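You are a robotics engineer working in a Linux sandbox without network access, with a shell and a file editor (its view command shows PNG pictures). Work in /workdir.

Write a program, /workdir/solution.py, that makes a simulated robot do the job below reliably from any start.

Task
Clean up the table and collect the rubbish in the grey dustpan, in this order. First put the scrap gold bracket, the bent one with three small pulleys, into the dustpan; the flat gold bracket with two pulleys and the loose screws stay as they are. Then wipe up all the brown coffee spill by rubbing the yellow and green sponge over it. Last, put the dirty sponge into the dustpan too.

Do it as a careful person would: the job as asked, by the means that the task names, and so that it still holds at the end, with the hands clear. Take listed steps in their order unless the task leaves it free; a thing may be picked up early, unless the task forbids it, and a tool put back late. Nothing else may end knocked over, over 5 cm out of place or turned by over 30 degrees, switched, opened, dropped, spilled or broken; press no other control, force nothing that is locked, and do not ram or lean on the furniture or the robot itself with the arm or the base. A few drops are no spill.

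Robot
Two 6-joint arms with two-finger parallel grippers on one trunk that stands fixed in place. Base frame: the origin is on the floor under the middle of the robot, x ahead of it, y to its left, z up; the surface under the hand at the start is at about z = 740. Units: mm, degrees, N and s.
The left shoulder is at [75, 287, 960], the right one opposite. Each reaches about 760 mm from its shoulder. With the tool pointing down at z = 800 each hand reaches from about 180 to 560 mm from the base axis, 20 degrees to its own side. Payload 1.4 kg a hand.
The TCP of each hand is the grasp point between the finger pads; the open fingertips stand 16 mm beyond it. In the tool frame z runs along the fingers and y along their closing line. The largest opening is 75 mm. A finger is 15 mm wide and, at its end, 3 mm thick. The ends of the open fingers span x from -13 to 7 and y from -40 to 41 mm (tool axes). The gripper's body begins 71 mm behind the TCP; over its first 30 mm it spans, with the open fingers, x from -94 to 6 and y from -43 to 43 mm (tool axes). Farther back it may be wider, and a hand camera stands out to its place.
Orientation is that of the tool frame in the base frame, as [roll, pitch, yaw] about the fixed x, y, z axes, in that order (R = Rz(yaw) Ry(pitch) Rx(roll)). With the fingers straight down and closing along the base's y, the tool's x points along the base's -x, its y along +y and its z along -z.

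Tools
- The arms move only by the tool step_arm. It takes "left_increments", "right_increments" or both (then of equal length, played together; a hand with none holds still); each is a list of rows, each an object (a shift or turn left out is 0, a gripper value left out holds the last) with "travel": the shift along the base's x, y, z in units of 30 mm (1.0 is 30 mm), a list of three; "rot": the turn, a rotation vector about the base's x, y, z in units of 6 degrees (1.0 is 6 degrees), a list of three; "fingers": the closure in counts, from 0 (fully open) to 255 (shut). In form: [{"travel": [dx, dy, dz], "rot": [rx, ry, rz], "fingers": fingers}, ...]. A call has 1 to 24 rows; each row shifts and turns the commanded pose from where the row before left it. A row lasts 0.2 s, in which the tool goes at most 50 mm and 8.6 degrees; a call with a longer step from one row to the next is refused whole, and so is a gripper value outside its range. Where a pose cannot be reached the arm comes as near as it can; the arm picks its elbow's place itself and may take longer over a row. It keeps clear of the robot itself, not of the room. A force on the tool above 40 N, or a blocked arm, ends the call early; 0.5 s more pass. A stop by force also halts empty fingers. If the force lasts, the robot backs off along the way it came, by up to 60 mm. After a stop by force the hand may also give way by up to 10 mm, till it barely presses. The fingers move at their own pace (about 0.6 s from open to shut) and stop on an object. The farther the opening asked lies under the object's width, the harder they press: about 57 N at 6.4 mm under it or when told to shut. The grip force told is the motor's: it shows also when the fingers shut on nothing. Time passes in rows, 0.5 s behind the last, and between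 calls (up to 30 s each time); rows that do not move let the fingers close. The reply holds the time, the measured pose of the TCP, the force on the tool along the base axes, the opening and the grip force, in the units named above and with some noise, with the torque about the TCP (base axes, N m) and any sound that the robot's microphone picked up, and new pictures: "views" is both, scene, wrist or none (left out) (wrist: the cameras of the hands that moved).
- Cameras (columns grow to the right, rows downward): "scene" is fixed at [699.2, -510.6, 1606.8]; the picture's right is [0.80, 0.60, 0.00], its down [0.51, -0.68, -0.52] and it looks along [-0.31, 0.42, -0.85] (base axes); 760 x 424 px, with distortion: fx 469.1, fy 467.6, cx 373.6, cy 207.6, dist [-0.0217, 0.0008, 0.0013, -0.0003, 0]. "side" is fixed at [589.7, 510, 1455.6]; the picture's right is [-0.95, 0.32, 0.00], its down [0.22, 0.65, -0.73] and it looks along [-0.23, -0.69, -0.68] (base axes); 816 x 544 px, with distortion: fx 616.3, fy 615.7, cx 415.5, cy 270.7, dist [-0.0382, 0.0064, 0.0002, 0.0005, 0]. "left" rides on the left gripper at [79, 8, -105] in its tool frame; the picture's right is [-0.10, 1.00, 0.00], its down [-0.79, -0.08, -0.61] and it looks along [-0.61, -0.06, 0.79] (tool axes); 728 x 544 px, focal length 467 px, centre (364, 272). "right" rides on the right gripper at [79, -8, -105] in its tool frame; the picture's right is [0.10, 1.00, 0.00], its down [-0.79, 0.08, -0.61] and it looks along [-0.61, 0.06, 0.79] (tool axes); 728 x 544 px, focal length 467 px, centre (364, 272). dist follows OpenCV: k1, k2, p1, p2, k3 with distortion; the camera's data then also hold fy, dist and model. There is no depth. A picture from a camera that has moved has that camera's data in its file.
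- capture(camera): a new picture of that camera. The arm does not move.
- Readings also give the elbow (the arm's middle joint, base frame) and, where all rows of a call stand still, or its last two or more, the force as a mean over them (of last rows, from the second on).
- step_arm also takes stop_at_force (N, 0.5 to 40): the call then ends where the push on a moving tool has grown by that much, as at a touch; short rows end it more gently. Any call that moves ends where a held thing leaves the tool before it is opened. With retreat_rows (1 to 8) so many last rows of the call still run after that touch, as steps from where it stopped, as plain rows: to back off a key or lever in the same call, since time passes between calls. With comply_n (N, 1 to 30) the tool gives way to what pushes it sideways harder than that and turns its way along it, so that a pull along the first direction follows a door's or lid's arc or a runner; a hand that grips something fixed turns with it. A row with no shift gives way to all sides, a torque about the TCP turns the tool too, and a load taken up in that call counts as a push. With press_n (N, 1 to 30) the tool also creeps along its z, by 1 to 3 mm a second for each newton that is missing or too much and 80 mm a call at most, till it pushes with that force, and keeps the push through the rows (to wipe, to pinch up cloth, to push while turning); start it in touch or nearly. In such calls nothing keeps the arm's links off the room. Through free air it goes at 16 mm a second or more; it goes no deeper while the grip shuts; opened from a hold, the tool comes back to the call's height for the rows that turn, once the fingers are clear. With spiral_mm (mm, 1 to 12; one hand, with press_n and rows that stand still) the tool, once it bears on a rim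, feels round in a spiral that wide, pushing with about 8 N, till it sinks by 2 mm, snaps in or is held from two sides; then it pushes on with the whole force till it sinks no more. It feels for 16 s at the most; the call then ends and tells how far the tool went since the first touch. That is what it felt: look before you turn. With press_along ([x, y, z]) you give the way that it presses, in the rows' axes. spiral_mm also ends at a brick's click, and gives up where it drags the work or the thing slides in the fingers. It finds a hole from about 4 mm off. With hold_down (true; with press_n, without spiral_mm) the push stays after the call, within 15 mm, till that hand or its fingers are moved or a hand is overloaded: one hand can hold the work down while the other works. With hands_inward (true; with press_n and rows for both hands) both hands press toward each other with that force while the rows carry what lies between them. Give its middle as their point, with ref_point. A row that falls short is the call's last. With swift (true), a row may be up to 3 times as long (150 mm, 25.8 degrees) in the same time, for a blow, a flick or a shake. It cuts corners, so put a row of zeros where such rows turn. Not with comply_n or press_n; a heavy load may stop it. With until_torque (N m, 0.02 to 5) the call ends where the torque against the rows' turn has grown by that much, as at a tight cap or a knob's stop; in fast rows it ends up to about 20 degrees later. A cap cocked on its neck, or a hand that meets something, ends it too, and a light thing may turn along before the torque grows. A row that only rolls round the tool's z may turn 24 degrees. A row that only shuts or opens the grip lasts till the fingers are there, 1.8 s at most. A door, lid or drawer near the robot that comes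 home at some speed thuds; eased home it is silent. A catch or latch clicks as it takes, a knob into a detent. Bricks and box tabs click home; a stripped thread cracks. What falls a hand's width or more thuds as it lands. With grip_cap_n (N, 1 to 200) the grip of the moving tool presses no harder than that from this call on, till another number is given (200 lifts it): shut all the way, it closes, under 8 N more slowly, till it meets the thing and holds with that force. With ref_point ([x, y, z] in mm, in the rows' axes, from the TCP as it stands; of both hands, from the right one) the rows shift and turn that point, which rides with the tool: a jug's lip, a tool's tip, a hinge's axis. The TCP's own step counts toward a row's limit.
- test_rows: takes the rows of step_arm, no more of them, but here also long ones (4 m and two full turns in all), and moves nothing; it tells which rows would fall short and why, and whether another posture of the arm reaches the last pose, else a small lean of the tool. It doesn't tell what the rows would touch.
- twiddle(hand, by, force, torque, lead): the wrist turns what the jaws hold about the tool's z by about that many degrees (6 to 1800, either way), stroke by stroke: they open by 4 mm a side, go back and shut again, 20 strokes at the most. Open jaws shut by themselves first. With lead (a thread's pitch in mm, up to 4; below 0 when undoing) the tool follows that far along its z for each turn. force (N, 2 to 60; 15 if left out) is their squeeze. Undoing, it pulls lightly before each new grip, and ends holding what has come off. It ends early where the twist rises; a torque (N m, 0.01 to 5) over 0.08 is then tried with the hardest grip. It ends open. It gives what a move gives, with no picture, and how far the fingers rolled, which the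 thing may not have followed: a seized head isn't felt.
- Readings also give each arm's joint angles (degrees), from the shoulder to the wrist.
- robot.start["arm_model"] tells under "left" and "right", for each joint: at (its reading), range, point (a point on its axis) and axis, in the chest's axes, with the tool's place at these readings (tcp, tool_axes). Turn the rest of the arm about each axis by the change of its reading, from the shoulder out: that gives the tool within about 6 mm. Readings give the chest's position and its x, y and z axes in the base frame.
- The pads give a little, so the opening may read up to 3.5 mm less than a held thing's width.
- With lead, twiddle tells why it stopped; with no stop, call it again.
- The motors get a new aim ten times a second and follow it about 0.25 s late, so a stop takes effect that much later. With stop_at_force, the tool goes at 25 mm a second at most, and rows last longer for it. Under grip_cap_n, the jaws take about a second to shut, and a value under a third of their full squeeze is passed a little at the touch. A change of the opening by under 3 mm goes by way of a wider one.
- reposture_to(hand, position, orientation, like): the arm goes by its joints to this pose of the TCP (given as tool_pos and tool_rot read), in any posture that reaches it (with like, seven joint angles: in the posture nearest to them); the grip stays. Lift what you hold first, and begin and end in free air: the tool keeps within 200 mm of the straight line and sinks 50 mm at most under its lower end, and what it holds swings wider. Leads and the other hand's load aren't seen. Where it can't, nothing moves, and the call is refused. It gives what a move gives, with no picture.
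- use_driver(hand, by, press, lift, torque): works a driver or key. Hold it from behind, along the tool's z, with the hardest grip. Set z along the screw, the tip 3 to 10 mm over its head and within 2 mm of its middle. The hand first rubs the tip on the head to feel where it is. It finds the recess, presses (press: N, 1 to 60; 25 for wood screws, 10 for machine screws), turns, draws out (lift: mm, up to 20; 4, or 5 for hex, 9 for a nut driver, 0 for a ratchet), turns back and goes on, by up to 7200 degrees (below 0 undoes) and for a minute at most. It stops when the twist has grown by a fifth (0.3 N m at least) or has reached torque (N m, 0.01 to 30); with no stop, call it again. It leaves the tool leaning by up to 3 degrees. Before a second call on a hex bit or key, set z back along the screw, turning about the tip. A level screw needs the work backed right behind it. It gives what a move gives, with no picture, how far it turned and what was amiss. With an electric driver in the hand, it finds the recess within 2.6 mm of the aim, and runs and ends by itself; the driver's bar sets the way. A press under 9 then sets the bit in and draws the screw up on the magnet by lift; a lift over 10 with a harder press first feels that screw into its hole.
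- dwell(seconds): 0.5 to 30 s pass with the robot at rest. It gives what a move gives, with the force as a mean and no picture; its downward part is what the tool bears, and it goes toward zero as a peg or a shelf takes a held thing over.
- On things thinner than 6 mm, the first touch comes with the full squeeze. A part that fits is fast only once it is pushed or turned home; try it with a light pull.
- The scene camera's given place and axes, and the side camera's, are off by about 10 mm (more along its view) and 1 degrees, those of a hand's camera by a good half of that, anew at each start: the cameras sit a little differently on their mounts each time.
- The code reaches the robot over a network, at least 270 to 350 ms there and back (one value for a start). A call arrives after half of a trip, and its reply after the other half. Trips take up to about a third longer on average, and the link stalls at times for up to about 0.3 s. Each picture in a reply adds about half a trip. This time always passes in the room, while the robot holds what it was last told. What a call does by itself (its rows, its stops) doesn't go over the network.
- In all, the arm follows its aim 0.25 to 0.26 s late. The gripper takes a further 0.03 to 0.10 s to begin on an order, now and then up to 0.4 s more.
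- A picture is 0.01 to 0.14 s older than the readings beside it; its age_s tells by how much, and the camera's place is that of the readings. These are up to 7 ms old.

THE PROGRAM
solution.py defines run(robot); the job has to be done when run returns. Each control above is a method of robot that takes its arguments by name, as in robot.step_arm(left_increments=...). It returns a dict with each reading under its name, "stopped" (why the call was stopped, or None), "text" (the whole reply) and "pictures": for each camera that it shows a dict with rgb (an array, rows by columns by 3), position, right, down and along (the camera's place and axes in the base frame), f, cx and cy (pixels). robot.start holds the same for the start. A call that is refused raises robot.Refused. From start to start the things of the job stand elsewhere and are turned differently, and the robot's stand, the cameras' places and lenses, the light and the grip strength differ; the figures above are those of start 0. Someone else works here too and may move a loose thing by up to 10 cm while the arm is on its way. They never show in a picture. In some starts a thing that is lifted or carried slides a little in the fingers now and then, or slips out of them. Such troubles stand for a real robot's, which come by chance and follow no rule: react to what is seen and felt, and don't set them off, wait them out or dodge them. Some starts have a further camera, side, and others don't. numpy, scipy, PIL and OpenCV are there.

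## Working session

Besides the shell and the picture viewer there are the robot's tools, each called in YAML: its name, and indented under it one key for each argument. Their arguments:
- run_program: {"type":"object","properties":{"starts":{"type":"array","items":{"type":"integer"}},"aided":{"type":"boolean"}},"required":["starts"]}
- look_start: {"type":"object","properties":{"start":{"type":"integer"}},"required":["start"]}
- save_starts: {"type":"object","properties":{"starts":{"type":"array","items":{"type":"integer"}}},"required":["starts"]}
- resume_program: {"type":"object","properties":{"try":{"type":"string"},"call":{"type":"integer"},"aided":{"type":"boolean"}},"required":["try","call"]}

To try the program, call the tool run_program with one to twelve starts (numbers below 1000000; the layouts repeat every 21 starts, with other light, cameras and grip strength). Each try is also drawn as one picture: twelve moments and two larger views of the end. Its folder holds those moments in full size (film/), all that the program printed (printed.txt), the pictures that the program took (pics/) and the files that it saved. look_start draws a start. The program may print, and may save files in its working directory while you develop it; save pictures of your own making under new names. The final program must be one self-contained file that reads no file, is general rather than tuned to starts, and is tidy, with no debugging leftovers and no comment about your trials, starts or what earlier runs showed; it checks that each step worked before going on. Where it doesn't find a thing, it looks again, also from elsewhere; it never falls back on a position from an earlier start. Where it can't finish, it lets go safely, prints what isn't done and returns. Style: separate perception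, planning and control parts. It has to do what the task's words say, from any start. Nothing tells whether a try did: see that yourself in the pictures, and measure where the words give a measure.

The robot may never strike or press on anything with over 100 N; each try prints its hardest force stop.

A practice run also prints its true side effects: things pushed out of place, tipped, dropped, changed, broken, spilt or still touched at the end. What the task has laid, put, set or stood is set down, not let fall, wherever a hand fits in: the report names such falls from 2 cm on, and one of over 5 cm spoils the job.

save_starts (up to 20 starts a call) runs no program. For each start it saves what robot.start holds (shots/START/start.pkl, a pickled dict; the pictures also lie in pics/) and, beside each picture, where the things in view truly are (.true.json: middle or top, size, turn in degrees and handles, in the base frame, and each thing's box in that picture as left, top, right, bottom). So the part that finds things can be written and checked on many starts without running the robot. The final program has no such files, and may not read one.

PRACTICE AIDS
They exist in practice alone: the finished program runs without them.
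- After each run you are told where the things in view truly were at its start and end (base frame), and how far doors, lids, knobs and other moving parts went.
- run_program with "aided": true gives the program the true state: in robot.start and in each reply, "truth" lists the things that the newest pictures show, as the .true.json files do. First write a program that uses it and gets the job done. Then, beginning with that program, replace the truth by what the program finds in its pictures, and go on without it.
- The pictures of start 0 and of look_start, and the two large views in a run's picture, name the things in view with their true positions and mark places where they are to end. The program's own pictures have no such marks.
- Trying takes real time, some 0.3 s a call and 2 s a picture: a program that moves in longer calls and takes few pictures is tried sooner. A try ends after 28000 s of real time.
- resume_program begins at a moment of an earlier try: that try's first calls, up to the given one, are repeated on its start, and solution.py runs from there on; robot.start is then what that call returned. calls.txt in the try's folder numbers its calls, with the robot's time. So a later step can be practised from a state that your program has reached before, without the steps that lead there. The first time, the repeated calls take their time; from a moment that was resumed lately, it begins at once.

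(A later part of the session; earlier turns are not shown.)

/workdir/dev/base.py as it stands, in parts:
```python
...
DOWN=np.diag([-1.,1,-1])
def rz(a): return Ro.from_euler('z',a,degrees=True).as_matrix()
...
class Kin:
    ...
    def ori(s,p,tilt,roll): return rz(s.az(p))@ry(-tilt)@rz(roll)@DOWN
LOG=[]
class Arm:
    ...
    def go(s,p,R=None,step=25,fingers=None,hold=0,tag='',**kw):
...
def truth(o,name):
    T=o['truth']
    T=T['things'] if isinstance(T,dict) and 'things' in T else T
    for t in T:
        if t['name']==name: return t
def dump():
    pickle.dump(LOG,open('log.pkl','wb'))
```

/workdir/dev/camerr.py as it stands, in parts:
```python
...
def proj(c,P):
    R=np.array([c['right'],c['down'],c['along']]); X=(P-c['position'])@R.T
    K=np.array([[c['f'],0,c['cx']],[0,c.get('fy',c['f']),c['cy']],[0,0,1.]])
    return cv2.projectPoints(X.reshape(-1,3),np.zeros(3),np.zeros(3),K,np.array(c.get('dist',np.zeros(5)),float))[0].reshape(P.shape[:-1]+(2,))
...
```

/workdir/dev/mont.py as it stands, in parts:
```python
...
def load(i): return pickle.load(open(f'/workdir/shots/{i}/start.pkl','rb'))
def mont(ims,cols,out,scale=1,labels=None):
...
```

View /workdir/pics/a.png

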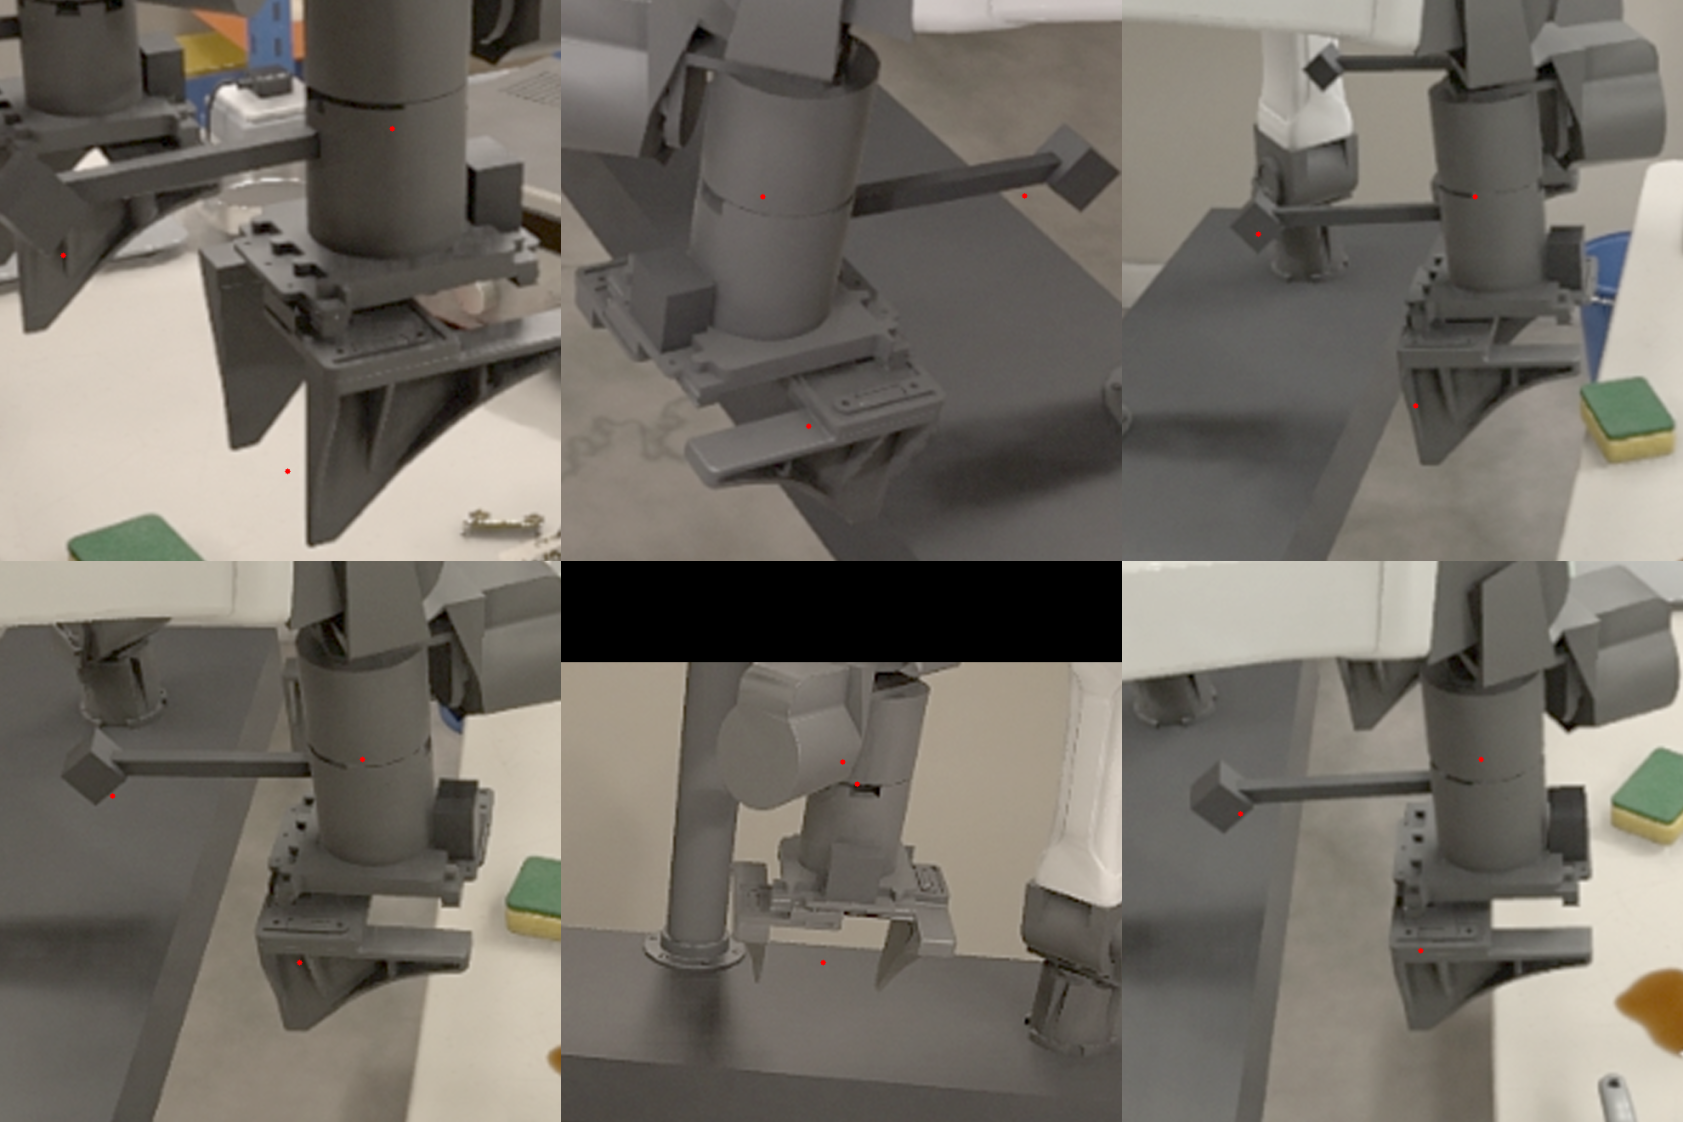

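```bash
cd /workdir/dev; cat > t.py <<'EOF'
from camerr import *
ims=[]
for h in ('left','right'):
  for i in range(1,7):
    s=load(i); c=s['pictures'][h]
    R=Ro.from_euler('xyz',s[h+'_tool_rot'],degrees=True).as_matrix(); p=np.array(s[h+'_tool_pos'])
    print(R.T@(c['position']-p), np.round(R.T@c['along'],3).tolist(),np.round(R.T@c['right'],3).tolist())
    im=np.ascontiguousarray((255*(c['rgb']/255.)**0.7).astype(np.uint8))
    for q in [[0,0,0]]+[[x,y,16] for x in(-13,7) for y in (-37.5,37.5)]+[[7,y,z] for z in (0,-20,-40) for y in (-37.5,37.5)]:
        u=proj(c,np.array([p+R@q]))[0]; cv2.circle(im,tuple(u.astype(int)),3,(255,0,0),-1)
    ims.append(im)
mont(ims,4,'../pics/a.png',0.62)
EOF
python3 t.py
```

```text
[  78.8    7.6 -104.9] [-0.609, -0.06, 0.791] [-0.098, 0.995, 0.0]
[  78.6    7.7 -105.1] [-0.609, -0.058, 0.791] [-0.097, 0.995, -0.002]
[  79.4    7.9 -105.2] [-0.609, -0.06, 0.791] [-0.098, 0.995, 0.0]
[  79.3    7.1 -104.6] [-0.61, -0.058, 0.79] [-0.097, 0.995, -0.001]
[  78.9    7.5 -104.8] [-0.608, -0.059, 0.792] [-0.097, 0.995, -0.0]
[  79.3    8.3 -104.8] [-0.61, -0.06, 0.79] [-0.099, 0.995, 0.0]
[  78.6   -7.1 -104.6] [-0.609, 0.06, 0.791] [0.098, 0.995, -0.0]
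[  78.4   -7.  -104.6] [-0.61, 0.061, 0.79] [0.098, 0.995, -0.001]
[  80.5   -8.4 -104.6] [-0.609, 0.06, 0.791] [0.098, 0.995, -0.0]
[  77.9   -8.2 -104.8] [-0.609, 0.062, 0.791] [0.1, 0.995, -0.001]
[  78.6   -7.  -104.5] [-0.609, 0.06, 0.791] [0.097, 0.995, -0.0]
[  80.1   -6.9 -104.4] [-0.61, 0.059, 0.79] [0.096, 0.995, -0.0]
```

View /workdir/pics/a.png

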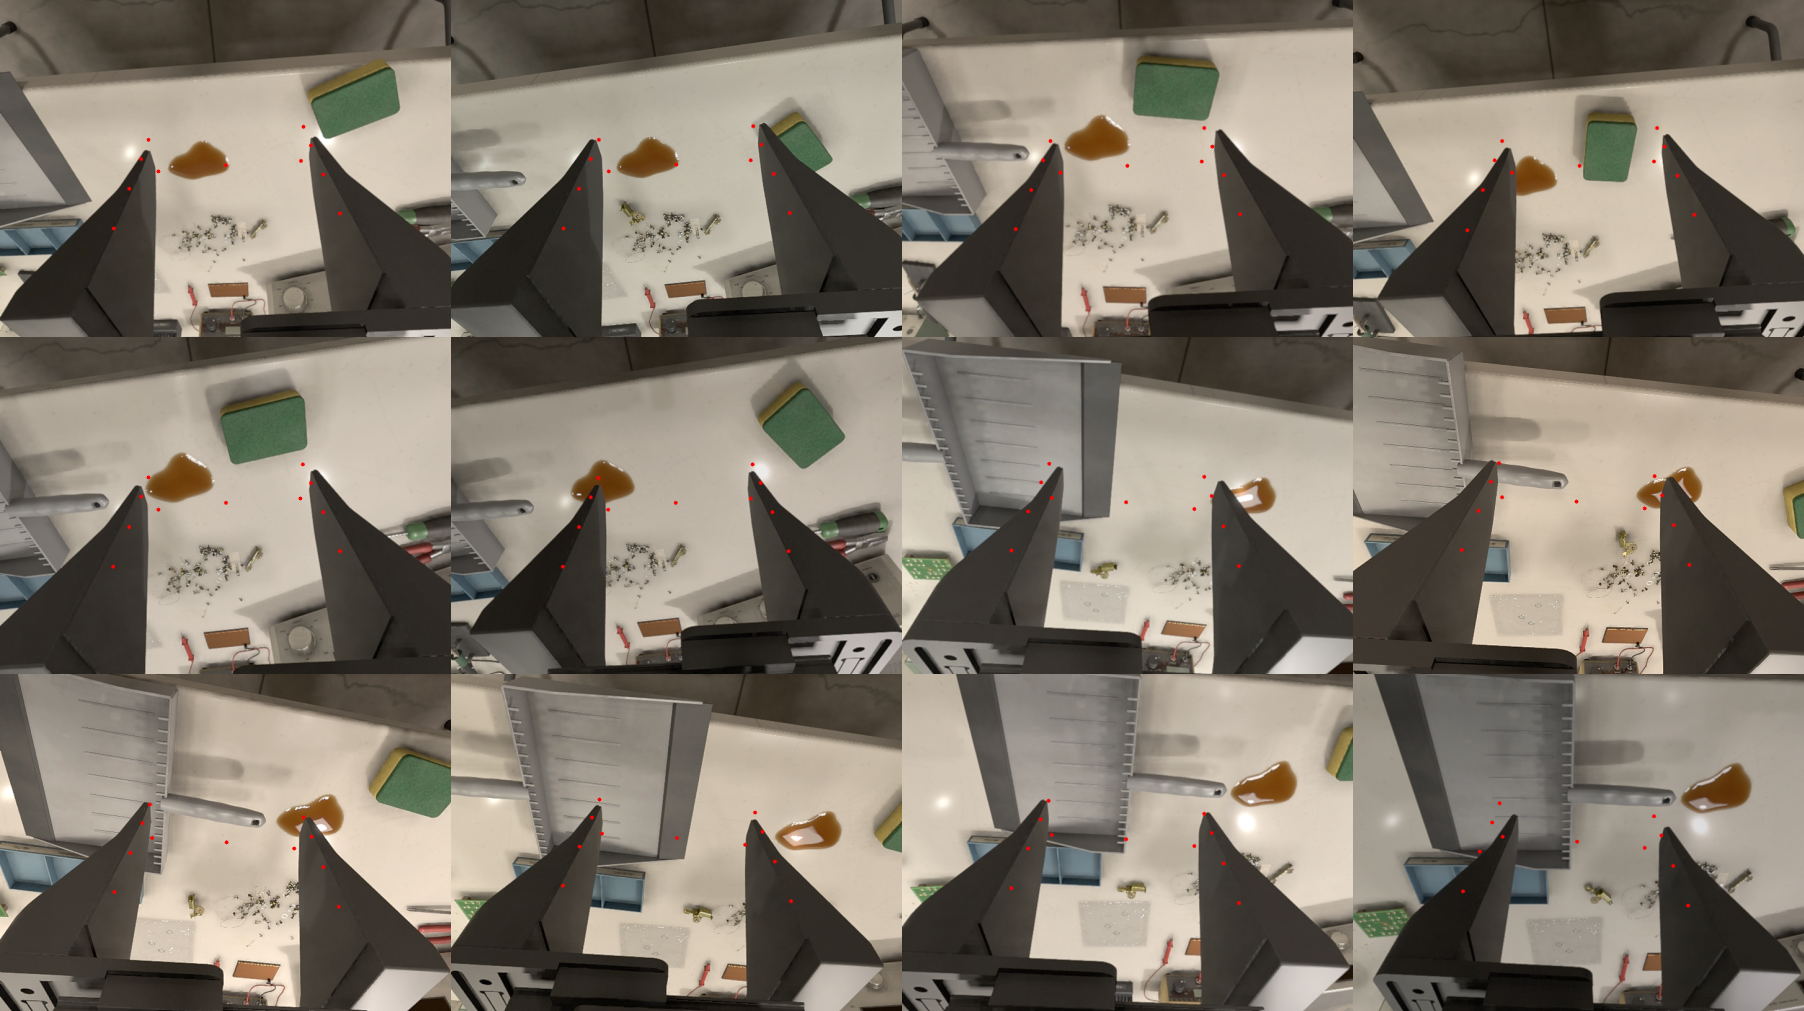

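```bash
cd /workdir/dev; cat > t.py <<'EOF'
from camerr import *
def tips(c,p,R):
    g=cv2.GaussianBlur(c['rgb'].max(2).astype(np.float32),(0,0),0.8)
    out=[]
    for sy in (-1,1):
        t,b=proj(c,p+np.array([[2,sy*39,16],[5,sy*42,-25]])@R.T)
        x0,y0=int(t[0])-70,int(t[1])-45
        w=g[y0:y0+150,x0:x0+140]; bx,by=int(b[0])-x0,int(b[1])-y0
        dark=np.percentile(w,15); bright=np.percentile(w[:70],50)
        m=(w<(dark+bright)/2).astype(np.uint8)
        n,l,st,ce=cv2.connectedComponentsWithStats(m); k=1+np.argmax(st[1:,4])
        ys,xs=np.nonzero(l==k); top=ys.min()
        sel=ys<top+4
        wid=((ys==top+12).sum(),(ys==top+30).sum())
        out.append((xs[sel].mean()+x0,top+y0-0.5,*wid))
    return np.array(out)
for h in ('left','right'):
  A=[]
  for i in range(40):
    s=load(i); c=s['pictures'][h]
    R=Ro.from_euler('xyz',s[h+'_tool_rot'],degrees=True).as_matrix(); p=np.array(s[h+'_tool_pos'])
    t=tips(c,p,R)
    if i<8: print(h,i,t.ravel())
    if (t[:,2]<26).all() and (t[:,3]<45).all():
        Rc=R.T@np.array([c['right'],c['down'],c['along']]).T; o=R.T@(c['position']-p)
        d=np.c_[(t[:,0]-c['cx'])/c['f'],(t[:,1]-c['cy'])/c['f'],[1,1]]@Rc.T
        P=o+d*((16-o[2])/d[:,2:])
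        A.append(np.r_[P.mean(0),P[1]-P[0]])
  A=np.array(A); print(len(A),A.mean(0),A.std(0),abs(A-A.mean(0)).max(0))
EOF
python3 t.py
cat > e2.py <<'EOF'
def run(robot):
    LOG.append(('start',robot.start))
    L=Arm(robot,'left'); R=Arm(robot,'right')
    try:
        R.go([300,-350,1000])
        t=truth(robot.start,'sponge'); c=np.array(t['centre']); k=np.array(t['corners'])
        e=max([k[1]-k[0],k[2]-k[1]],key=lambda v:np.hypot(*v[:2])); yaw=(np.degrees(np.arctan2(e[1],e[0]))+110)%180-110
        print(yaw)
        for z in (900,850,805):
            L.go([c[0],c[1],z],rz(yaw)@DOWN,hold=2,views='wrist',tag='sp')
        L.go([c[0],c[1],850])
        for d in (-45,-90,-125):
            L.go([c[0],c[1],830],rz(yaw+d)@DOWN,hold=2,views='wrist',tag='sp')
        for tilt,roll in ((20,-60),(20,0),(20,60),(-15,0)):
            p=[c[0],c[1],825]
            L.go(p,L.k.ori(p,tilt,roll),hold=2,views='wrist',tag='sp')
        for d in ((-80,0,0),(-40,-70,0),(-40,70,0)):
            p=np.array([c[0],c[1],850])+d
            L.go(p,DOWN,hold=2,views='wrist',tag='sp')
    finally: dump()
EOF
cat base.py e2.py > ../solution.py
```

```text
left 0 [224.1 233.5  21.   39.  446.3 208.5  53.   77. ]
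left 1 [236.3 241.5  21.   39.  507.1 220.5  21.   37. ]
left 2 [227.9 224.5  23.   40.  554.4 174.5  28.   64. ]
left 3 [246.1 230.5  20.   37.  512.2 208.5  21.   38. ]
left 4 [248.7 237.5  20.   80.  506.1 216.5  21.   38. ]
left 5 [221.5 238.5  22.   40.  507.7 213.5  21.   39. ]
left 6 [244.  202.5  40.   80.  485.6 216.5  19.   34. ]
left 7 [230.8 241.5  21.   38.  489.8 220.5  19.   33. ]
17 [ 5.5 -0.7 16.  -0.  80.6  0. ] [4.2 3.6 0.  0.6 4.3 0. ] [7.8 6.3 0.  1.1 8.7 0. ]
right 0 [170.5 174.5   4.    6.  496.8 243.5  21.   38. ]
right 1 [295.5 172.5  14.   13.  514.6 231.5  22.   42. ]
right 2 [189.  171.5   9.   54.  540.8 211.5  38.   81. ]
right 3 [235.2 205.5  20.   36.  477.3 220.5  48.   28. ]
right 4 [236.  210.5  19.   35.  488.4 234.5  21.   38. ]
right 5 [170.  172.5  19.   26.  492.1 222.5  21.   39. ]
right 6 [259.9 225.5  17.   35.  506.7 245.5  20.   38. ]
right 7 [228.6 188.5  21.   38.  486.  208.5  13.   28. ]
19 [ 6.4 -1.4 16.  -4.2 82.8 -0. ] [4.5 6.  0.  5.6 9.2 0. ] [ 9.4 14.3  0.   9.6 16.5  0. ]
```

run_program:
  starts: [0,21]
  aided: true

```text
start 0: the program ran to its end; ended at 37 s after 15 calls; force stops 0; side effects: dust sponge was laid on the spill, not wiped over it; picture: runs/004_start0/film.png
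truly, at the start (base frame, mm): three pulley bracket middle [679.0, -134.0, 753.0], turned -74.0 degrees; dustpan middle [445.0, -232.0, 772.0], turned -90.0 degrees; sponge middle [451.0, 140.0, 756.0]; sorting tray middle [628.0, -335.0, 750.0], turned -90.0 degrees; dial cord pulley middle [670.0, -133.0, 756.0], turned to -0.0 degrees (shut 0.0, open 360.0); snapped dial cord middle [647.0, -46.0, 751.0]; dial cord pulley middle [679.0, -128.0, 747.0], turned to -0.0 degrees (shut 0.0, open 360.0); dial cord pulley middle [620.0, 122.0, 749.0], turned to -0.0 degrees (shut 0.0, open 360.0); dial cord pulley middle [674.0, -113.0, 744.0], turned to 0.0 degrees (shut 0.0, open 360.0); 13 mm flat washer middle [623.0, 29.0, 740.0], turned -39.0 degrees; two pulley bracket middle [629.0, 110.0, 746.0], turned -90.0 degrees
truly, at the end (base frame, mm): three pulley bracket middle [679.0, -134.0, 753.0], turned -74.0 degrees; dustpan middle [445.0, -232.0, 772.0], turned -90.0 degrees; sponge middle [451.0, 140.0, 756.0]; dial cord pulley middle [620.0, 122.0, 749.0], turned to -0.0 degrees (shut 0.0, open 360.0); two pulley bracket middle [629.0, 110.0, 746.0], turned -90.0 degrees; cross screwdriver middle [605.0, 360.0, 755.0], turned -82.0 degrees; dial cord pulley middle [649.0, 101.0, 749.0], turned to -0.0 degrees (shut 0.0, open 360.0); dial pointer carriage middle [638.0, 79.0, 747.0], turned -86.0 degrees; 7 mm pan head screw middle [637.0, 63.0, 742.0], turned 6.0 degrees; 13 mm flat washer middle [623.0, 29.0, 740.0], turned -39.0 degrees; 6 mm hex nut middle [664.0, 58.0, 741.0], turned -62.0 degrees; 12.8 mm crowned washer middle [661.0, 48.0, 740.0], turned -73.0 degrees; 12.4 mm flat washer middle [683.0, 43.0, 740.0], turned -90.0 degrees; pliers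 middle [672.0, 403.0, 748.0], turned 105.0 degrees; 12.8 mm crowned washer middle [664.0, -4.0, 740.0], turned -56.0 degrees; receiver band knob middle [738.0, 346.0, 790.0], turned to 0.0 degrees (shut 0.0, open 120.0)
truly, parts that move: dial cord pulley turns from 0 (shut) to 360 (open) degrees: -0 at the start, -0 to -0 on the way, -0 at the end; dial cord pulley turns from 0 (shut) to 360 (open) degrees: -0 at the start, -0 to -0 on the way, -0 at the end; dial cord pulley turns from 0 (shut) to 360 (open) degrees: -0 at the start, -0 to -0 on the way, -0 at the end; dial cord pulley turns from 0 (shut) to 360 (open) degrees: 0 at the start, 0 to 0 on the way, 0 at the end; dial cord pulley turns from 0 (shut) to 360 (open) degrees: -0 at the start, -0 to -0 on the way, -0 at the end; dial cord pulley turns from 0 (shut) to 360 (open) degrees: -0 at the start, -0 to -0 on the way, -0 at the end; receiver band knob turns from 0 (shut) to 120 (open) degrees: 0 at the start, 0 to 0 on the way, 0 at the end
 right t 2.0 p [ 302.3 -350.4  998.3] err [ 2.3 -0.4 -1.7] [-0.1  0.  -0.2] f [ 2.1 -0.4  0.9] w 75.2 0.2 q [-9.6  4.5 95.8 80.1 90.6 -9.5] None
25.407718108948444
sp left t 5.1 p [449.2 139.  902.4] err [-1.8 -1.   2.4] [-0.2 -0.3 -0.3] f [-3.2  0.6 -0.1] w 74.8 0.1 q [18.3 42.6 63.8 73.3 89.9 43.4] None
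sp left t 7.0 p [452.5 137.9 856.3] err [ 1.5 -2.1  6.3] [-0.3 -0.8 -0.3] f [-1.  -0.6  1.9] w 74.8 0.2 q [18.3 44.5 71.  63.6 89.9 43.5] None
sp left t 8.8 p [453.1 137.9 810.5] err [ 2.1 -2.1  5.5] [-0.3 -0.7 -0.2] f [-1.1  0.5  0.7] w 74.8 0.1 q [18.3 47.8 75.8 55.5 89.9 43.5] None
 left t 10.2 p [447.5 140.4 841.8] err [-3.5  0.4 -8.2] [ 0.2  0.9 -0.2] f [ 0.1 -0.9 -2.1] w 74.8 0.0 q [18.2 45.9 72.2 62.9 89.9 43.4] None
sp left t 12.8 p [449.3 140.6 832.4] err [-1.7  0.6  2.4] [ 0.1 -0.   0.5] f [-4.6  2.2 -0.3] w 74.8 0.0 q [22.  49.1 68.4 62.5 90.1  2.9] None
sp left t 15.6 p [450.1 141.9 825.5] err [-0.9  1.9 -4.5] [0.3 0.5 0.8] f [ 5.8 -2.9 -0.6] w 74.8 0.1 q [ 25.8  47.7  72.7  60.1  90.  -38. ] None
sp left t 18.0 p [450.2 141.4 824.5] err [-0.8  1.4 -5.5] [0.4 0.6 0.8] f [ 4.9 -2.7 -0.8] w 74.8 0.1 q [ 27.8  43.1  81.   56.6  90.  -71. ] None
sp left t 20.2 p [450.3 140.  820.6] err [-0.7  0.  -4.4] [ 0.3  0.7 -0.4] f [ 3.2 -1.1 -0.7] w 74.8 0.0 q [ 27.8  29.9 106.   25.   91.6 -55.1] None
sp left t 23.4 p [451.  139.8 826.5] err [ 0.  -0.2  1.5] [ 0.3 -0.3 -0.5] f [-3.7  1.   1.8] w 74.8 0.0 q [ 22.4  31.4 100.3  28.1  90.2  -0.5] None
sp left t 26.6 p [450.4 139.5 820.7] err [-0.6 -0.5 -4.3] [ 0.5  0.3 -0.3] f [ 4.2 -0.8 -1.2] w 74.8 0.0 q [ 16.9  29.8 106.1  24.7  88.5  54.5] None
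sp left t 29.6 p [450.6 140.  828.2] err [-0.4  0.   3.2] [-1.2 -2.2  3.6] f [-2.3  1.5  0.4] w 74.8 0.1 q [21.6 67.9 37.1 87.4 89.   2.8] None
sp left t 31.8 p [370.2 140.2 847.5] err [-0.8  0.2 -2.5] [-0.9 -1.4  2.7] f [ 4.9 -1.  -0.1] w 74.8 0.1 q [23.9 29.4 98.  50.9 89.8 26.6] None
sp left t 34.0 p [409.5  70.3 851.7] err [-1.5  0.3  1.7] [-1.5 -2.   2.6] f [-4.9  3.6  0.2] w 74.8 0.0 q [30.  42.7 75.  59.8 89.8 32.6] None
sp left t 36.6 p [409.4 210.4 845.3] err [-1.6  0.4 -4.7] [-0.4 -1.4  3.1] f [ 4.1 -1.7 -1. ] w 74.8 0.1 q [12.5 32.9 93.1 52.6 89.9 15.6] None

start 21: the program ran to its end; ended at 37 s after 15 calls; force stops 0; side effects: dust sponge was laid on the spill, not wiped over it; picture: runs/004_start21/film.png
truly, at the start (base frame, mm): three pulley bracket middle [679.0, -134.0, 753.0], turned -74.0 degrees; dustpan middle [445.0, -232.0, 772.0], turned -90.0 degrees; sponge middle [451.0, 140.0, 756.0]; 5 mm pan head screw middle [592.0, 39.0, 742.0], turned 93.0 degrees; 7 mm pan head screw middle [592.0, 27.0, 742.0], turned -39.0 degrees; 7 mm pan head screw middle [599.0, 53.0, 742.0], turned 179.0 degrees; 5 mm pan head screw middle [604.0, 59.0, 742.0], turned -162.0 degrees; 5 mm pan head screw middle [599.0, 40.0, 742.0], turned 68.0 degrees; 8 mm pan head screw middle [606.0, 53.0, 746.0], turned 52.0 degrees; 7 mm pan head screw middle [598.0, 28.0, 742.0], turned -36.0 degrees; 12.2 mm crowned washer middle [607.0, 52.0, 743.0], turned -19.0 degrees; dial cord pulley middle [620.0, 122.0, 749.0], turned to -0.0 degrees (shut 0.0, open 360.0); 7 mm pan head screw middle [604.0, 37.0, 742.0], turned 114.0 degrees; 5 mm pan head screw middle [603.0, 31.0, 742.0], turned 174.0 degrees; 5 mm pan head screw middle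 [604.0, 25.0, 742.0], turned 119.0 degrees; 5 mm pan head screw middle [613.0, 55.0, 742.0], turned 162.0 degrees
truly, at the end (base frame, mm): three pulley bracket middle [679.0, -134.0, 753.0], turned -74.0 degrees; dustpan middle [445.0, -232.0, 772.0], turned -90.0 degrees; sponge middle [451.0, 140.0, 756.0]; dial cord pulley middle [620.0, 122.0, 749.0], turned to -0.0 degrees (shut 0.0, open 360.0); two pulley bracket middle [629.0, 110.0, 746.0], turned -90.0 degrees; 5 mm pan head screw middle [604.0, 59.0, 742.0], turned -162.0 degrees; 7 mm pan head screw middle [599.0, 53.0, 742.0], turned 179.0 degrees; cross screwdriver middle [605.0, 360.0, 755.0], turned -82.0 degrees; 8 mm pan head screw middle [606.0, 53.0, 746.0], turned 52.0 degrees; 5 mm pan head screw middle [592.0, 39.0, 742.0], turned 93.0 degrees; 12.2 mm crowned washer middle [607.0, 52.0, 743.0], turned -19.0 degrees; 5 mm pan head screw middle [599.0, 40.0, 742.0], turned 68.0 degrees; 5 mm pan head screw middle [613.0, 55.0, 742.0], turned 162.0 degrees; 5 mm pan head screw middle [622.0, 68.0, 742.0], turned 88.0 degrees; 7 mm pan head screw middle [592.0, 27.0, 742.0], turned -39.0 degrees; 5 mm pan head screw middle [614.0, 49.0, 742.0], turned 130.0 degrees
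truly, parts that move: dial cord pulley turns from 0 (shut) to 360 (open) degrees: -0 at the start, -0 to -0 on the way, -0 at the end
 right t 2.0 p [ 302.4 -350.9  999. ] err [ 2.4 -0.9 -1. ] [-0.2 -0.1 -0.2] f [ 3.3 -0.2  0.9] w 75.2 0.1 q [-9.8  4.5 95.7 80.2 90.6 -9.6] None
25.407718108948444
sp left t 4.6 p [448.9 140.  901.8] err [-2.1  0.   1.8] [ 0.3 -0.1 -0.6] f [-6.2  2.6 -2.2] w 75.0 0.1 q [18.4 42.9 63.3 73.8 90.3 43.2] None
sp left t 6.4 p [452.3 138.2 854.7] err [ 1.3 -1.8  4.7] [ 0.1 -0.6 -0.4] f [ 0.6 -0.3  1.4] w 75.0 0.0 q [18.4 44.8 70.8 63.8 90.2 43.4] None
sp left t 8.2 p [454.4 138.  811.3] err [ 3.4 -2.   6.3] [-0.1 -0.8 -0.4] f [ 0.8 -0.7  1.5] w 75.0 0.1 q [18.4 48.1 75.2 56.  90.2 43.4] None
 left t 9.7 p [448.5 140.4 842.3] err [-2.5  0.4 -7.7] [ 0.6  1.1 -0.4] f [-0.7 -0.4 -2.8] w 75.0 0.0 q [18.3 46.4 71.2 63.6 90.2 43.4] None
sp left t 12.3 p [451.2 141.7 833.6] err [0.2 1.7 3.6] [-0.1 -0.6  0.5] f [-2.3  0.2  1. ] w 75.0 0.1 q [21.8 48.8 68.7 62.  90.2  2.7] None
sp left t 15.1 p [450.2 141.6 824.4] err [-0.8  1.6 -5.6] [0.4 0.6 0.4] f [ 0.8  0.5 -2.1] w 75.0 0.0 q [ 25.8  47.9  72.6  60.2  90.  -38.4] None
sp left t 17.6 p [450.7 142.1 825.3] err [-0.3  2.1 -4.7] [0.3 0.7 0.6] f [ 2.1 -1.4 -0.2] w 75.0 0.1 q [ 27.7  43.   81.1  56.6  90.  -71.3] None
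sp left t 19.8 p [450.7 139.9 820. ] err [-0.3 -0.1 -5. ] [ 0.3  0.8 -0.2] f [ 4.  -1.3 -1.3] w 75.0 0.1 q [ 27.8  30.1 105.8  25.   91.7 -54.9] None
sp left t 23.0 p [450.8 139.7 827.6] err [-0.2 -0.3  2.6] [ 0.2 -0.5 -0.5] f [-3.5  1.5  0.9] w 75.0 0.1 q [ 22.4  31.2 100.3  28.1  90.2  -0.4] None
sp left t 26.2 p [450.2 139.8 820.3] err [-0.8 -0.2 -4.7] [ 0.6  0.5 -0.6] f [ 3.4 -1.  -0.8] w 75.0 0.1 q [ 16.8  29.9 106.   24.8  88.4  54.2] None
sp left t 29.2 p [450.6 139.8 828.5] err [-0.4 -0.2  3.5] [-1.1 -2.4  3.6] f [-12.3   4.8  -0.4] w 75.0 0.0 q [21.7 67.8 37.4 87.2 89.1  2.9] None
sp left t 31.4 p [370.6 140.9 847.6] err [-0.4  0.9 -2.4] [-1.  -1.4  2.5] f [ 4.5 -0.6  0.4] w 75.0 0.0 q [23.8 29.4 98.  51.  89.8 26.3] None
sp left t 33.6 p [408.8  69.7 852.4] err [-2.2 -0.3  2.4] [-1.5 -1.9  2.5] f [-4.9  3.8 -1.5] w 75.0 0.1 q [30.1 42.7 74.9 60.  89.8 32.5] None
sp left t 36.3 p [411.5 209.4 848.2] err [ 0.5 -0.6 -1.8] [-0.5 -1.3  3. ] f [ 2.8 -1.1 -0.8] w 75.0 0.0 q [12.5 33.2 91.8 53.6 89.9 15.5] None
```

```bash
cd /workdir/dev; python3 -c "
from mont import *
fs=sorted(glob.glob('../runs/004_start0/pics/*left.png'))
mont([cv2.imread(f)[...,::-1] for f in fs[1:13]],4,'../pics/a.png',0.6)"
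sed -i "s/^        print(tag,s.h,\(.*\))$/        print(tag,s.h,\1,file=TR,flush=True)/; s/^LOG=\[\]/LOG=[]; TR=open('trace.txt','w')/" base.py; grep -n "TR" base.py | cut -c1-100
```

```text
29:LOG=[]; TR=open('trace.txt','w')
40:        print(tag,s.h,'t',o['t'],'p',s.p,'err',s.p-s.cp,Ro.from_matrix(s.R@s.cR.T).as_rotvec(degr
```

View /workdir/pics/a.png

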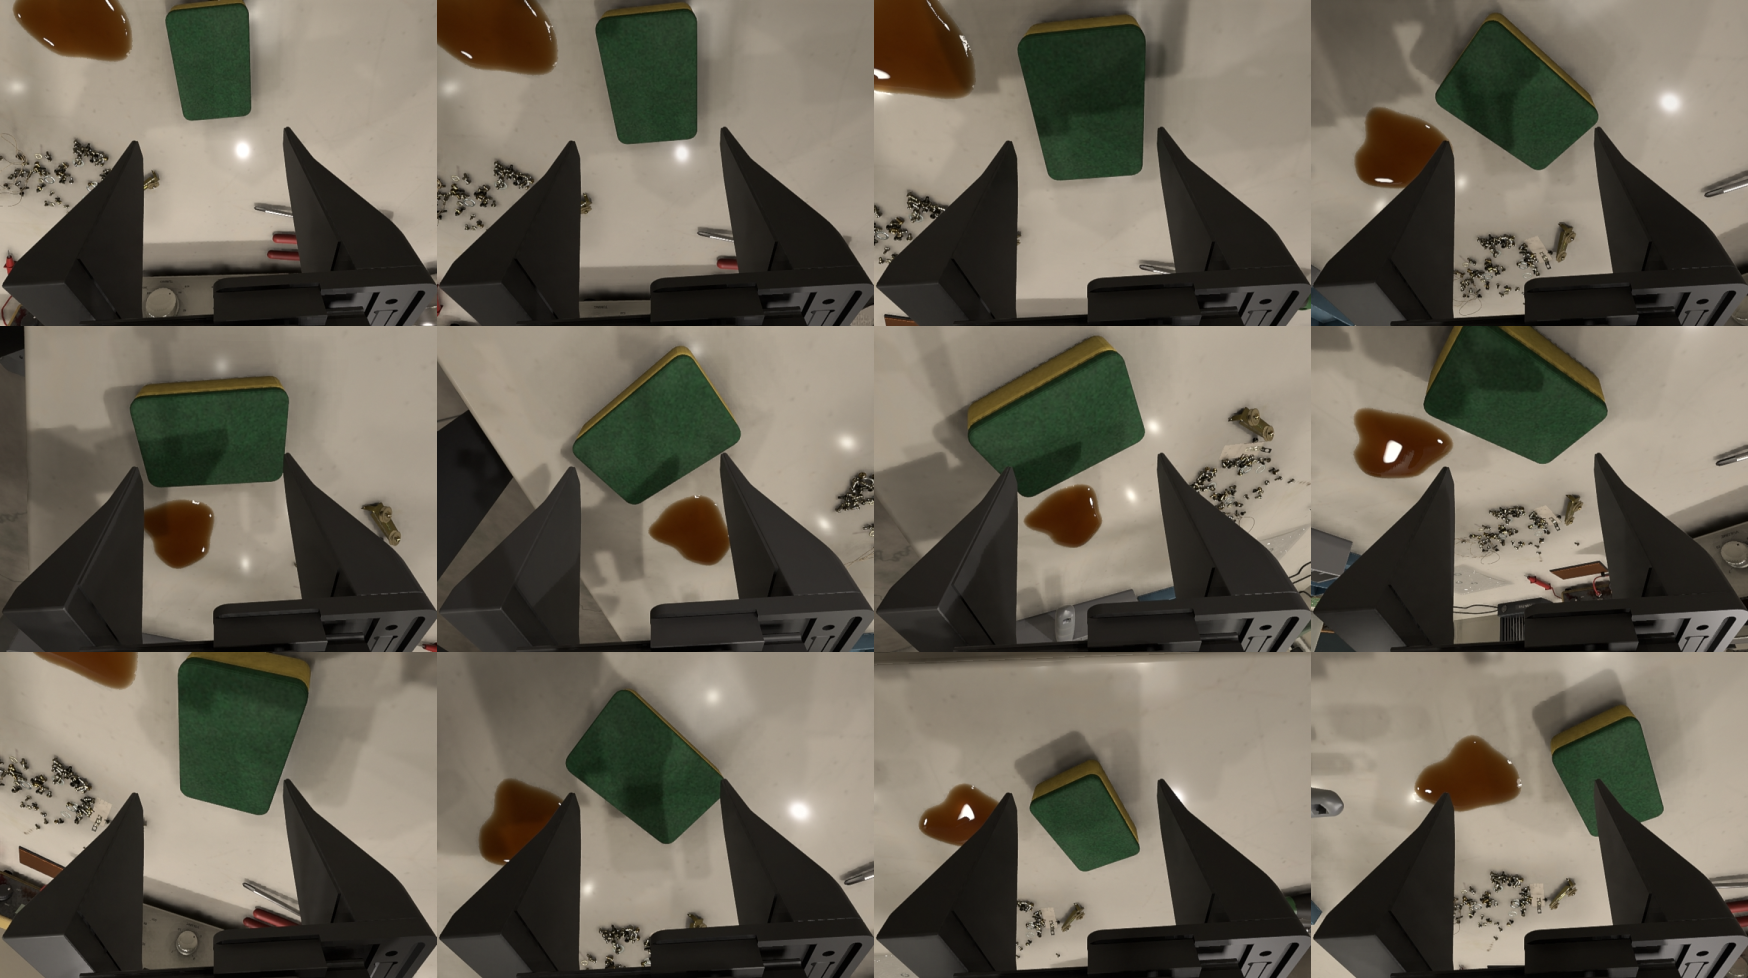

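```bash
cd /workdir/dev; cat > sp.py <<'EOF'
from camerr import *
def green(rgb):
    f=cv2.GaussianBlur(rgb.astype(np.float32),(0,0),1.0)+4
    return ((f[...,1]/f[...,0]>1.15)&(f[...,1]/f[...,2]>1.15)).astype(np.uint8)
def sdf(P,L,W,r):
    q=np.abs(P)-[L/2-r,W/2-r]
    return np.linalg.norm(np.maximum(q,0),axis=-1)+np.minimum(q.max(-1),0)-r
def outline(c):
    m=cv2.morphologyEx(green(c['rgb']),cv2.MORPH_OPEN,np.ones((3,3)))
    k=max(cv2.findContours(m,0,1)[0],key=cv2.contourArea)[:,0]
    k=k[(k[:,1]>3)][::3]
    return np.c_[(k[:,0]-c['cx']+.5)/c['f'],(k[:,1]-c['cy']+.5)/c['f'],np.ones(len(k))]
def res(rays,o,Rc,ctr,yaw,L,W,r,t,top=772):
    d=rays@Rc.T; Y=Ro.from_euler('z',yaw,degrees=True).as_matrix()[:2,:2]
    return np.min([sdf((o[:2]+d[:,:2]*((z-o[2])/d[:,2:])-ctr)@Y,L,W,r) for z in (top,top-t)],0)
def tips(g,c,p,R):
    out=[]
    for sy in (-1,1):
        t=proj(c,p+np.array([[5,sy*39,16]])@R.T)[0]
        x0,y0=int(t[0])-70,int(t[1])-45
        w=g[y0:y0+150,x0:x0+140]
        m=(w<(np.percentile(w,15)+np.percentile(w[:70],50))/2).astype(np.uint8)
        n,l,st,ce=cv2.connectedComponentsWithStats(m); k=1+np.argmax(st[1:,4])
        ys,xs=np.nonzero(l==k); top=ys.min(); out.append((xs[ys<top+4].mean()+x0,top+y0-0.5))
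    t=np.array(out)
    Rc=R.T@np.array([c['right'],c['down'],c['along']]).T; o=R.T@(c['position']-p)
    d=np.c_[(t[:,0]-c['cx'])/c['f'],(t[:,1]-c['cy'])/c['f'],[1,1]]@Rc.T
    d/=d[:,2:]; s=80.0/np.linalg.norm(d[1]-d[0])
    return np.array([5,0,16])-s*d.mean(0)-o
if __name__=='__main__':
  for run in (0,21):
    Lg=[o for t,o in pickle.load(open(f'../runs/004_start{run}/log.pkl','rb')) if t=='sp'][:11]
    V=[]
    g=np.max([cv2.GaussianBlur(o['pictures']['left']['rgb'].max(2),(0,0),.8) for o in Lg],0).astype(float)
    for o in Lg:
        c=o['pictures']['left']; R=Ro.from_euler('xyz',o['left_tool_rot'],degrees=True).as_matrix(); p=np.array(o['left_tool_pos'])
        V.append((outline(c),c['position'],np.array([c['right'],c['down'],c['along']]).T,p,R))
    off=tips(g,c,p,R); print('mount',off)
    def f(x):
        out=[]
        for k,(rays,o,Rc,p,R) in enumerate(V):
            e=x[4+6*k:10+6*k]; E=Ro.from_rotvec(e[:3],degrees=True).as_matrix()
            out.append(res(rays,p+e[3:]+E@(o+R@off-p),E@Rc,np.array([451,140.]),25.5,*x[:4])); out.append(e[3:]*0.05)
        return np.concatenate(out)
    r=least_squares(f,np.r_[96,66,8,6,np.zeros(6*len(V))],loss='soft_l1',f_scale=0.4)
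    print(r.x[:4],np.median(abs(r.fun)))
    for k,o in enumerate(Lg): e=r.x[4+6*k:10+6*k]; print(e[:3],'tool',V[k][4].T@e[:3],'pos',e[3:],np.array(o['left_joint angles']))
EOF
python3 sp.py
```

```text
mount [ 1.6  4.5 -3.8]
[29.1 19.7  2.3  1.5] 0.032991851020637064
[ 0.9 -0.6  0.6] tool [-0.5 -1.  -0.6] pos [  56.    18.1 -163.9] [18.3 42.6  0.  63.8 73.3 89.9 43.4]
[ 1.  -0.4  0.6] tool [-0.7 -0.8 -0.6] pos [  54.3   18.8 -131.9] [18.3 44.5  0.  71.  63.6 89.9 43.5]
[ 1.  -0.2  0.6] tool [-0.8 -0.6 -0.6] pos [  53.9   19.3 -100.7] [18.3 47.8  0.  75.8 55.5 89.9 43.5]
[-0.  -0.1  0.9] tool [-0.  -0.1 -0.9] pos [  52.   -24.7 -116.5] [22.  49.1  0.  68.4 62.5 90.1  2.9]
[-0.3  0.3  0.7] tool [ 0.4 -0.2 -0.7] pos [  17.4  -53.6 -112.5] [ 25.8  47.7   0.   72.7  60.1  90.  -38. ]
[-0.6  0.1  0.9] tool [ 0.  -0.6 -0.9] pos [ -16.5  -53.4 -111.3] [ 27.8  43.1   0.   81.   56.6  90.  -71. ]
[0.1 1.2 0.1] tool [ 1.1  0.3 -0.2] pos [ 19.7 -64.1 -98.4] [ 27.8  29.9   0.  106.   25.   91.6 -55.1]
[0.6 0.  0.8] tool [-0.7  0.3 -0.6] pos [ 69.4 -36.  -89.3] [ 22.4  31.4   0.  100.3  28.1  90.2  -0.5]
[0.6 0.3 0.6] tool [-0.8 -0.3 -0.5] pos [ 70.8  20.8 -93. ] [ 16.9  29.8   0.  106.1  24.7  88.5  54.5]
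[1.3 0.3 0.8] tool [-0.9  0.7 -1. ] pos [  34.5  -17.9 -124.5] [21.6 67.9  0.  37.1 87.4 89.   2.8]
[0.6 0.2 0.8] tool [-0.7  0.2 -0.8] pos [ 113.2   -4.4 -125.5] [23.9 29.4  0.  98.  50.9 89.8 26.6]
mount [  4.3   0.6 -10. ]
[14.1  9.6  1.1  0.7] 0.017034562756189864
[-0.5 -0.1  1.1] tool [ 0.5  0.1 -1.1] pos [  68.4   24.8 -208. ] [18.4 42.9  0.  63.3 73.8 90.3 43.2]
[0.2 0.1 1.2] tool [-0.2  0.  -1.2] pos [  66.1   27.4 -167.2] [18.4 44.8  0.  70.8 63.8 90.2 43.4]
[0.3 0.3 1.3] tool [-0.4  0.2 -1.3] pos [  64.4   27.8 -130.7] [18.4 48.1  0.  75.2 56.  90.2 43.4]
[0.5 0.8 1.6] tool [-0.2  0.9 -1.5] pos [  65.   -28.1 -150.4] [21.8 48.8  0.  68.7 62.  90.2  2.7]
[0.2 0.5 1.4] tool [ 0.3  0.4 -1.4] pos [  24.7  -66.1 -143.7] [ 25.8  47.9   0.   72.6  60.2  90.  -38.4]
[ 0.3 -0.4  1.8] tool [-0.3  0.4 -1.8] pos [ -16.7  -69.2 -143.5] [ 27.7  43.    0.   81.1  56.6  90.  -71.3]
[0.7 2.2 0.3] tool [ 2.   1.1 -0.4] pos [  27.6  -81.  -125.6] [ 27.8  30.1   0.  105.8  25.   91.7 -54.9]
[0.4 0.7 1.4] tool [-0.6  0.8 -1.2] pos [  90.   -41.7 -115.8] [ 22.4  31.2   0.  100.3  28.1  90.2  -0.4]
[-0.2  0.8  1. ] tool [-0.5  0.5 -1.1] pos [  87.7   27.9 -120.5] [ 16.8  29.9   0.  106.   24.8  88.4  54.2]
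[4.  3.2 1.4] tool [-2.4  4.3 -2. ] pos [  38.5  -13.6 -161.9] [21.7 67.8  0.  37.4 87.2 89.1  2.9]
[0.4 0.9 1.4] tool [-0.5  0.9 -1.4] pos [ 140.3   -3.4 -161. ] [23.8 29.4  0.  98.  51.  89.8 26.3]
```

```bash
cd /workdir/dev; sed -i 's/25.5,\*x\[:4\])); /25.5,*x[:4])*96\/x[0]); /' sp.py; python3 sp.py
```

```text
mount [ 1.6  4.5 -3.8]
[93.7 63.3  7.4  4.7] 0.10209201664942025
[ 1.  -0.7  0.6] tool [-0.6 -1.1 -0.6] pos [-2.3 -0.9 -0.5] [18.3 42.6  0.  63.8 73.3 89.9 43.4]
[ 1.1 -0.5  0.6] tool [-0.8 -0.9 -0.6] pos [-1.  -0.5 -0.7] [18.3 44.5  0.  71.  63.6 89.9 43.5]
[ 1.1 -0.2  0.6] tool [-0.9 -0.7 -0.6] pos [ 0.4  0.2 -0.9] [18.3 47.8  0.  75.8 55.5 89.9 43.5]
[ 0.2 -0.2  0.9] tool [-0.3 -0.1 -0.9] pos [ 0.1  2.8 -0.3] [22.  49.1  0.  68.4 62.5 90.1  2.9]
[-0.   0.5  0.7] tool [ 0.4  0.2 -0.7] pos [-0.3  3.6 -1.3] [ 25.8  47.7   0.   72.7  60.1  90.  -38. ]
[-0.4  0.4  0.8] tool [ 0.3 -0.5 -0.8] pos [-0.4  4.9 -1.6] [ 27.8  43.1   0.   81.   56.6  90.  -71. ]
[0.2 1.  0.3] tool [ 0.9  0.4 -0.4] pos [-0.5  3.2 -1.8] [ 27.8  29.9   0.  106.   25.   91.6 -55.1]
[0.8 0.1 0.9] tool [-0.9  0.3 -0.6] pos [-1.1  0.  -1.2] [ 22.4  31.4   0.  100.3  28.1  90.2  -0.5]
[0.7 0.3 0.6] tool [-0.8 -0.3 -0.4] pos [ 0.3  0.6 -1.8] [ 16.9  29.8   0.  106.1  24.7  88.5  54.5]
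[ 1.  -0.4  0.8] tool [-0.8 -0.  -1.1] pos [ 1.7  1.3 -0.4] [21.6 67.9  0.  37.1 87.4 89.   2.8]
[0.8 0.3 0.8] tool [-0.8  0.2 -0.8] pos [-0.7  2.4  0.7] [23.9 29.4  0.  98.  50.9 89.8 26.6]
mount [  4.3   0.6 -10. ]
[94.1 63.8  7.5  5.1] 0.10368785571716536
[ 0.5 -0.5  1.2] tool [-0.2 -0.6 -1.2] pos [-2.9  0.1 -0.5] [18.4 42.9  0.  63.3 73.8 90.3 43.2]
[ 0.9 -0.2  1.3] tool [-0.7 -0.6 -1.3] pos [-1.4  0.3 -0.9] [18.4 44.8  0.  70.8 63.8 90.2 43.4]
[0.7 0.1 1.3] tool [-0.7 -0.2 -1.3] pos [-0.2  0.9 -1.2] [18.4 48.1  0.  75.2 56.  90.2 43.4]
[0.4 0.5 1.6] tool [-0.3  0.6 -1.6] pos [ 0.2  3.2 -0.7] [21.8 48.8  0.  68.7 62.  90.2  2.7]
[0.5 0.3 1.5] tool [ 0.1  0.5 -1.5] pos [-0.4  3.8 -1.3] [ 25.8  47.9   0.   72.6  60.2  90.  -38.4]
[0.2 0.2 1.5] tool [ 0.2  0.2 -1.5] pos [-0.7  4.7 -1.5] [ 27.7  43.    0.   81.1  56.6  90.  -71.3]
[0.5 1.3 1.1] tool [ 1.   1.  -1.1] pos [-0.5  3.7 -1.6] [ 27.8  30.1   0.  105.8  25.   91.7 -54.9]
[0.5 0.7 1.4] tool [-0.7  0.9 -1.2] pos [-1.3  0.8 -1.2] [ 22.4  31.2   0.  100.3  28.1  90.2  -0.4]
[0.  0.7 1.1] tool [-0.6  0.2 -1.1] pos [-0.   1.2 -1.7] [ 16.8  29.9   0.  106.   24.8  88.4  54.2]
[1.  0.3 1.6] tool [-0.5  0.6 -1.7] pos [ 1.4  1.9 -0.8] [21.7 67.8  0.  37.4 87.2 89.1  2.9]
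[0.4 0.6 1.5] tool [-0.5  0.6 -1.5] pos [-1.   2.9  0.6] [23.8 29.4  0.  98.  51.  89.8 26.3]
```

```bash
cd /workdir/dev; cat > e2.py <<'EOF'
def run(robot):
    LOG.append(('start',robot.start))
    L=Arm(robot,'left'); R=Arm(robot,'right')
    try:
        R.go([300,-350,1000])
        t=truth(robot.start,'sponge'); c=np.array(t['centre']); k=np.array(t['corners'])
        for z in (880,840,805):
            L.go([c[0]-10,c[1],z],L.k.ori(c,0,0),hold=2,views='wrist',tag='sp')
        for tilt,roll in ((0,-50),(0,-100),(15,-60),(10,0),(15,60),(0,100),(0,50)):
            p=[c[0],c[1],825]
            L.go(p,L.k.ori(p,tilt,roll),hold=2,views='wrist',tag='sp')
        L.go(np.array([c[0]-70,c[1],850]),DOWN,hold=2,views='wrist',tag='sp')
    finally: dump()
EOF
cat base.py e2.py > ../solution.py
```

```text
(no output)
```

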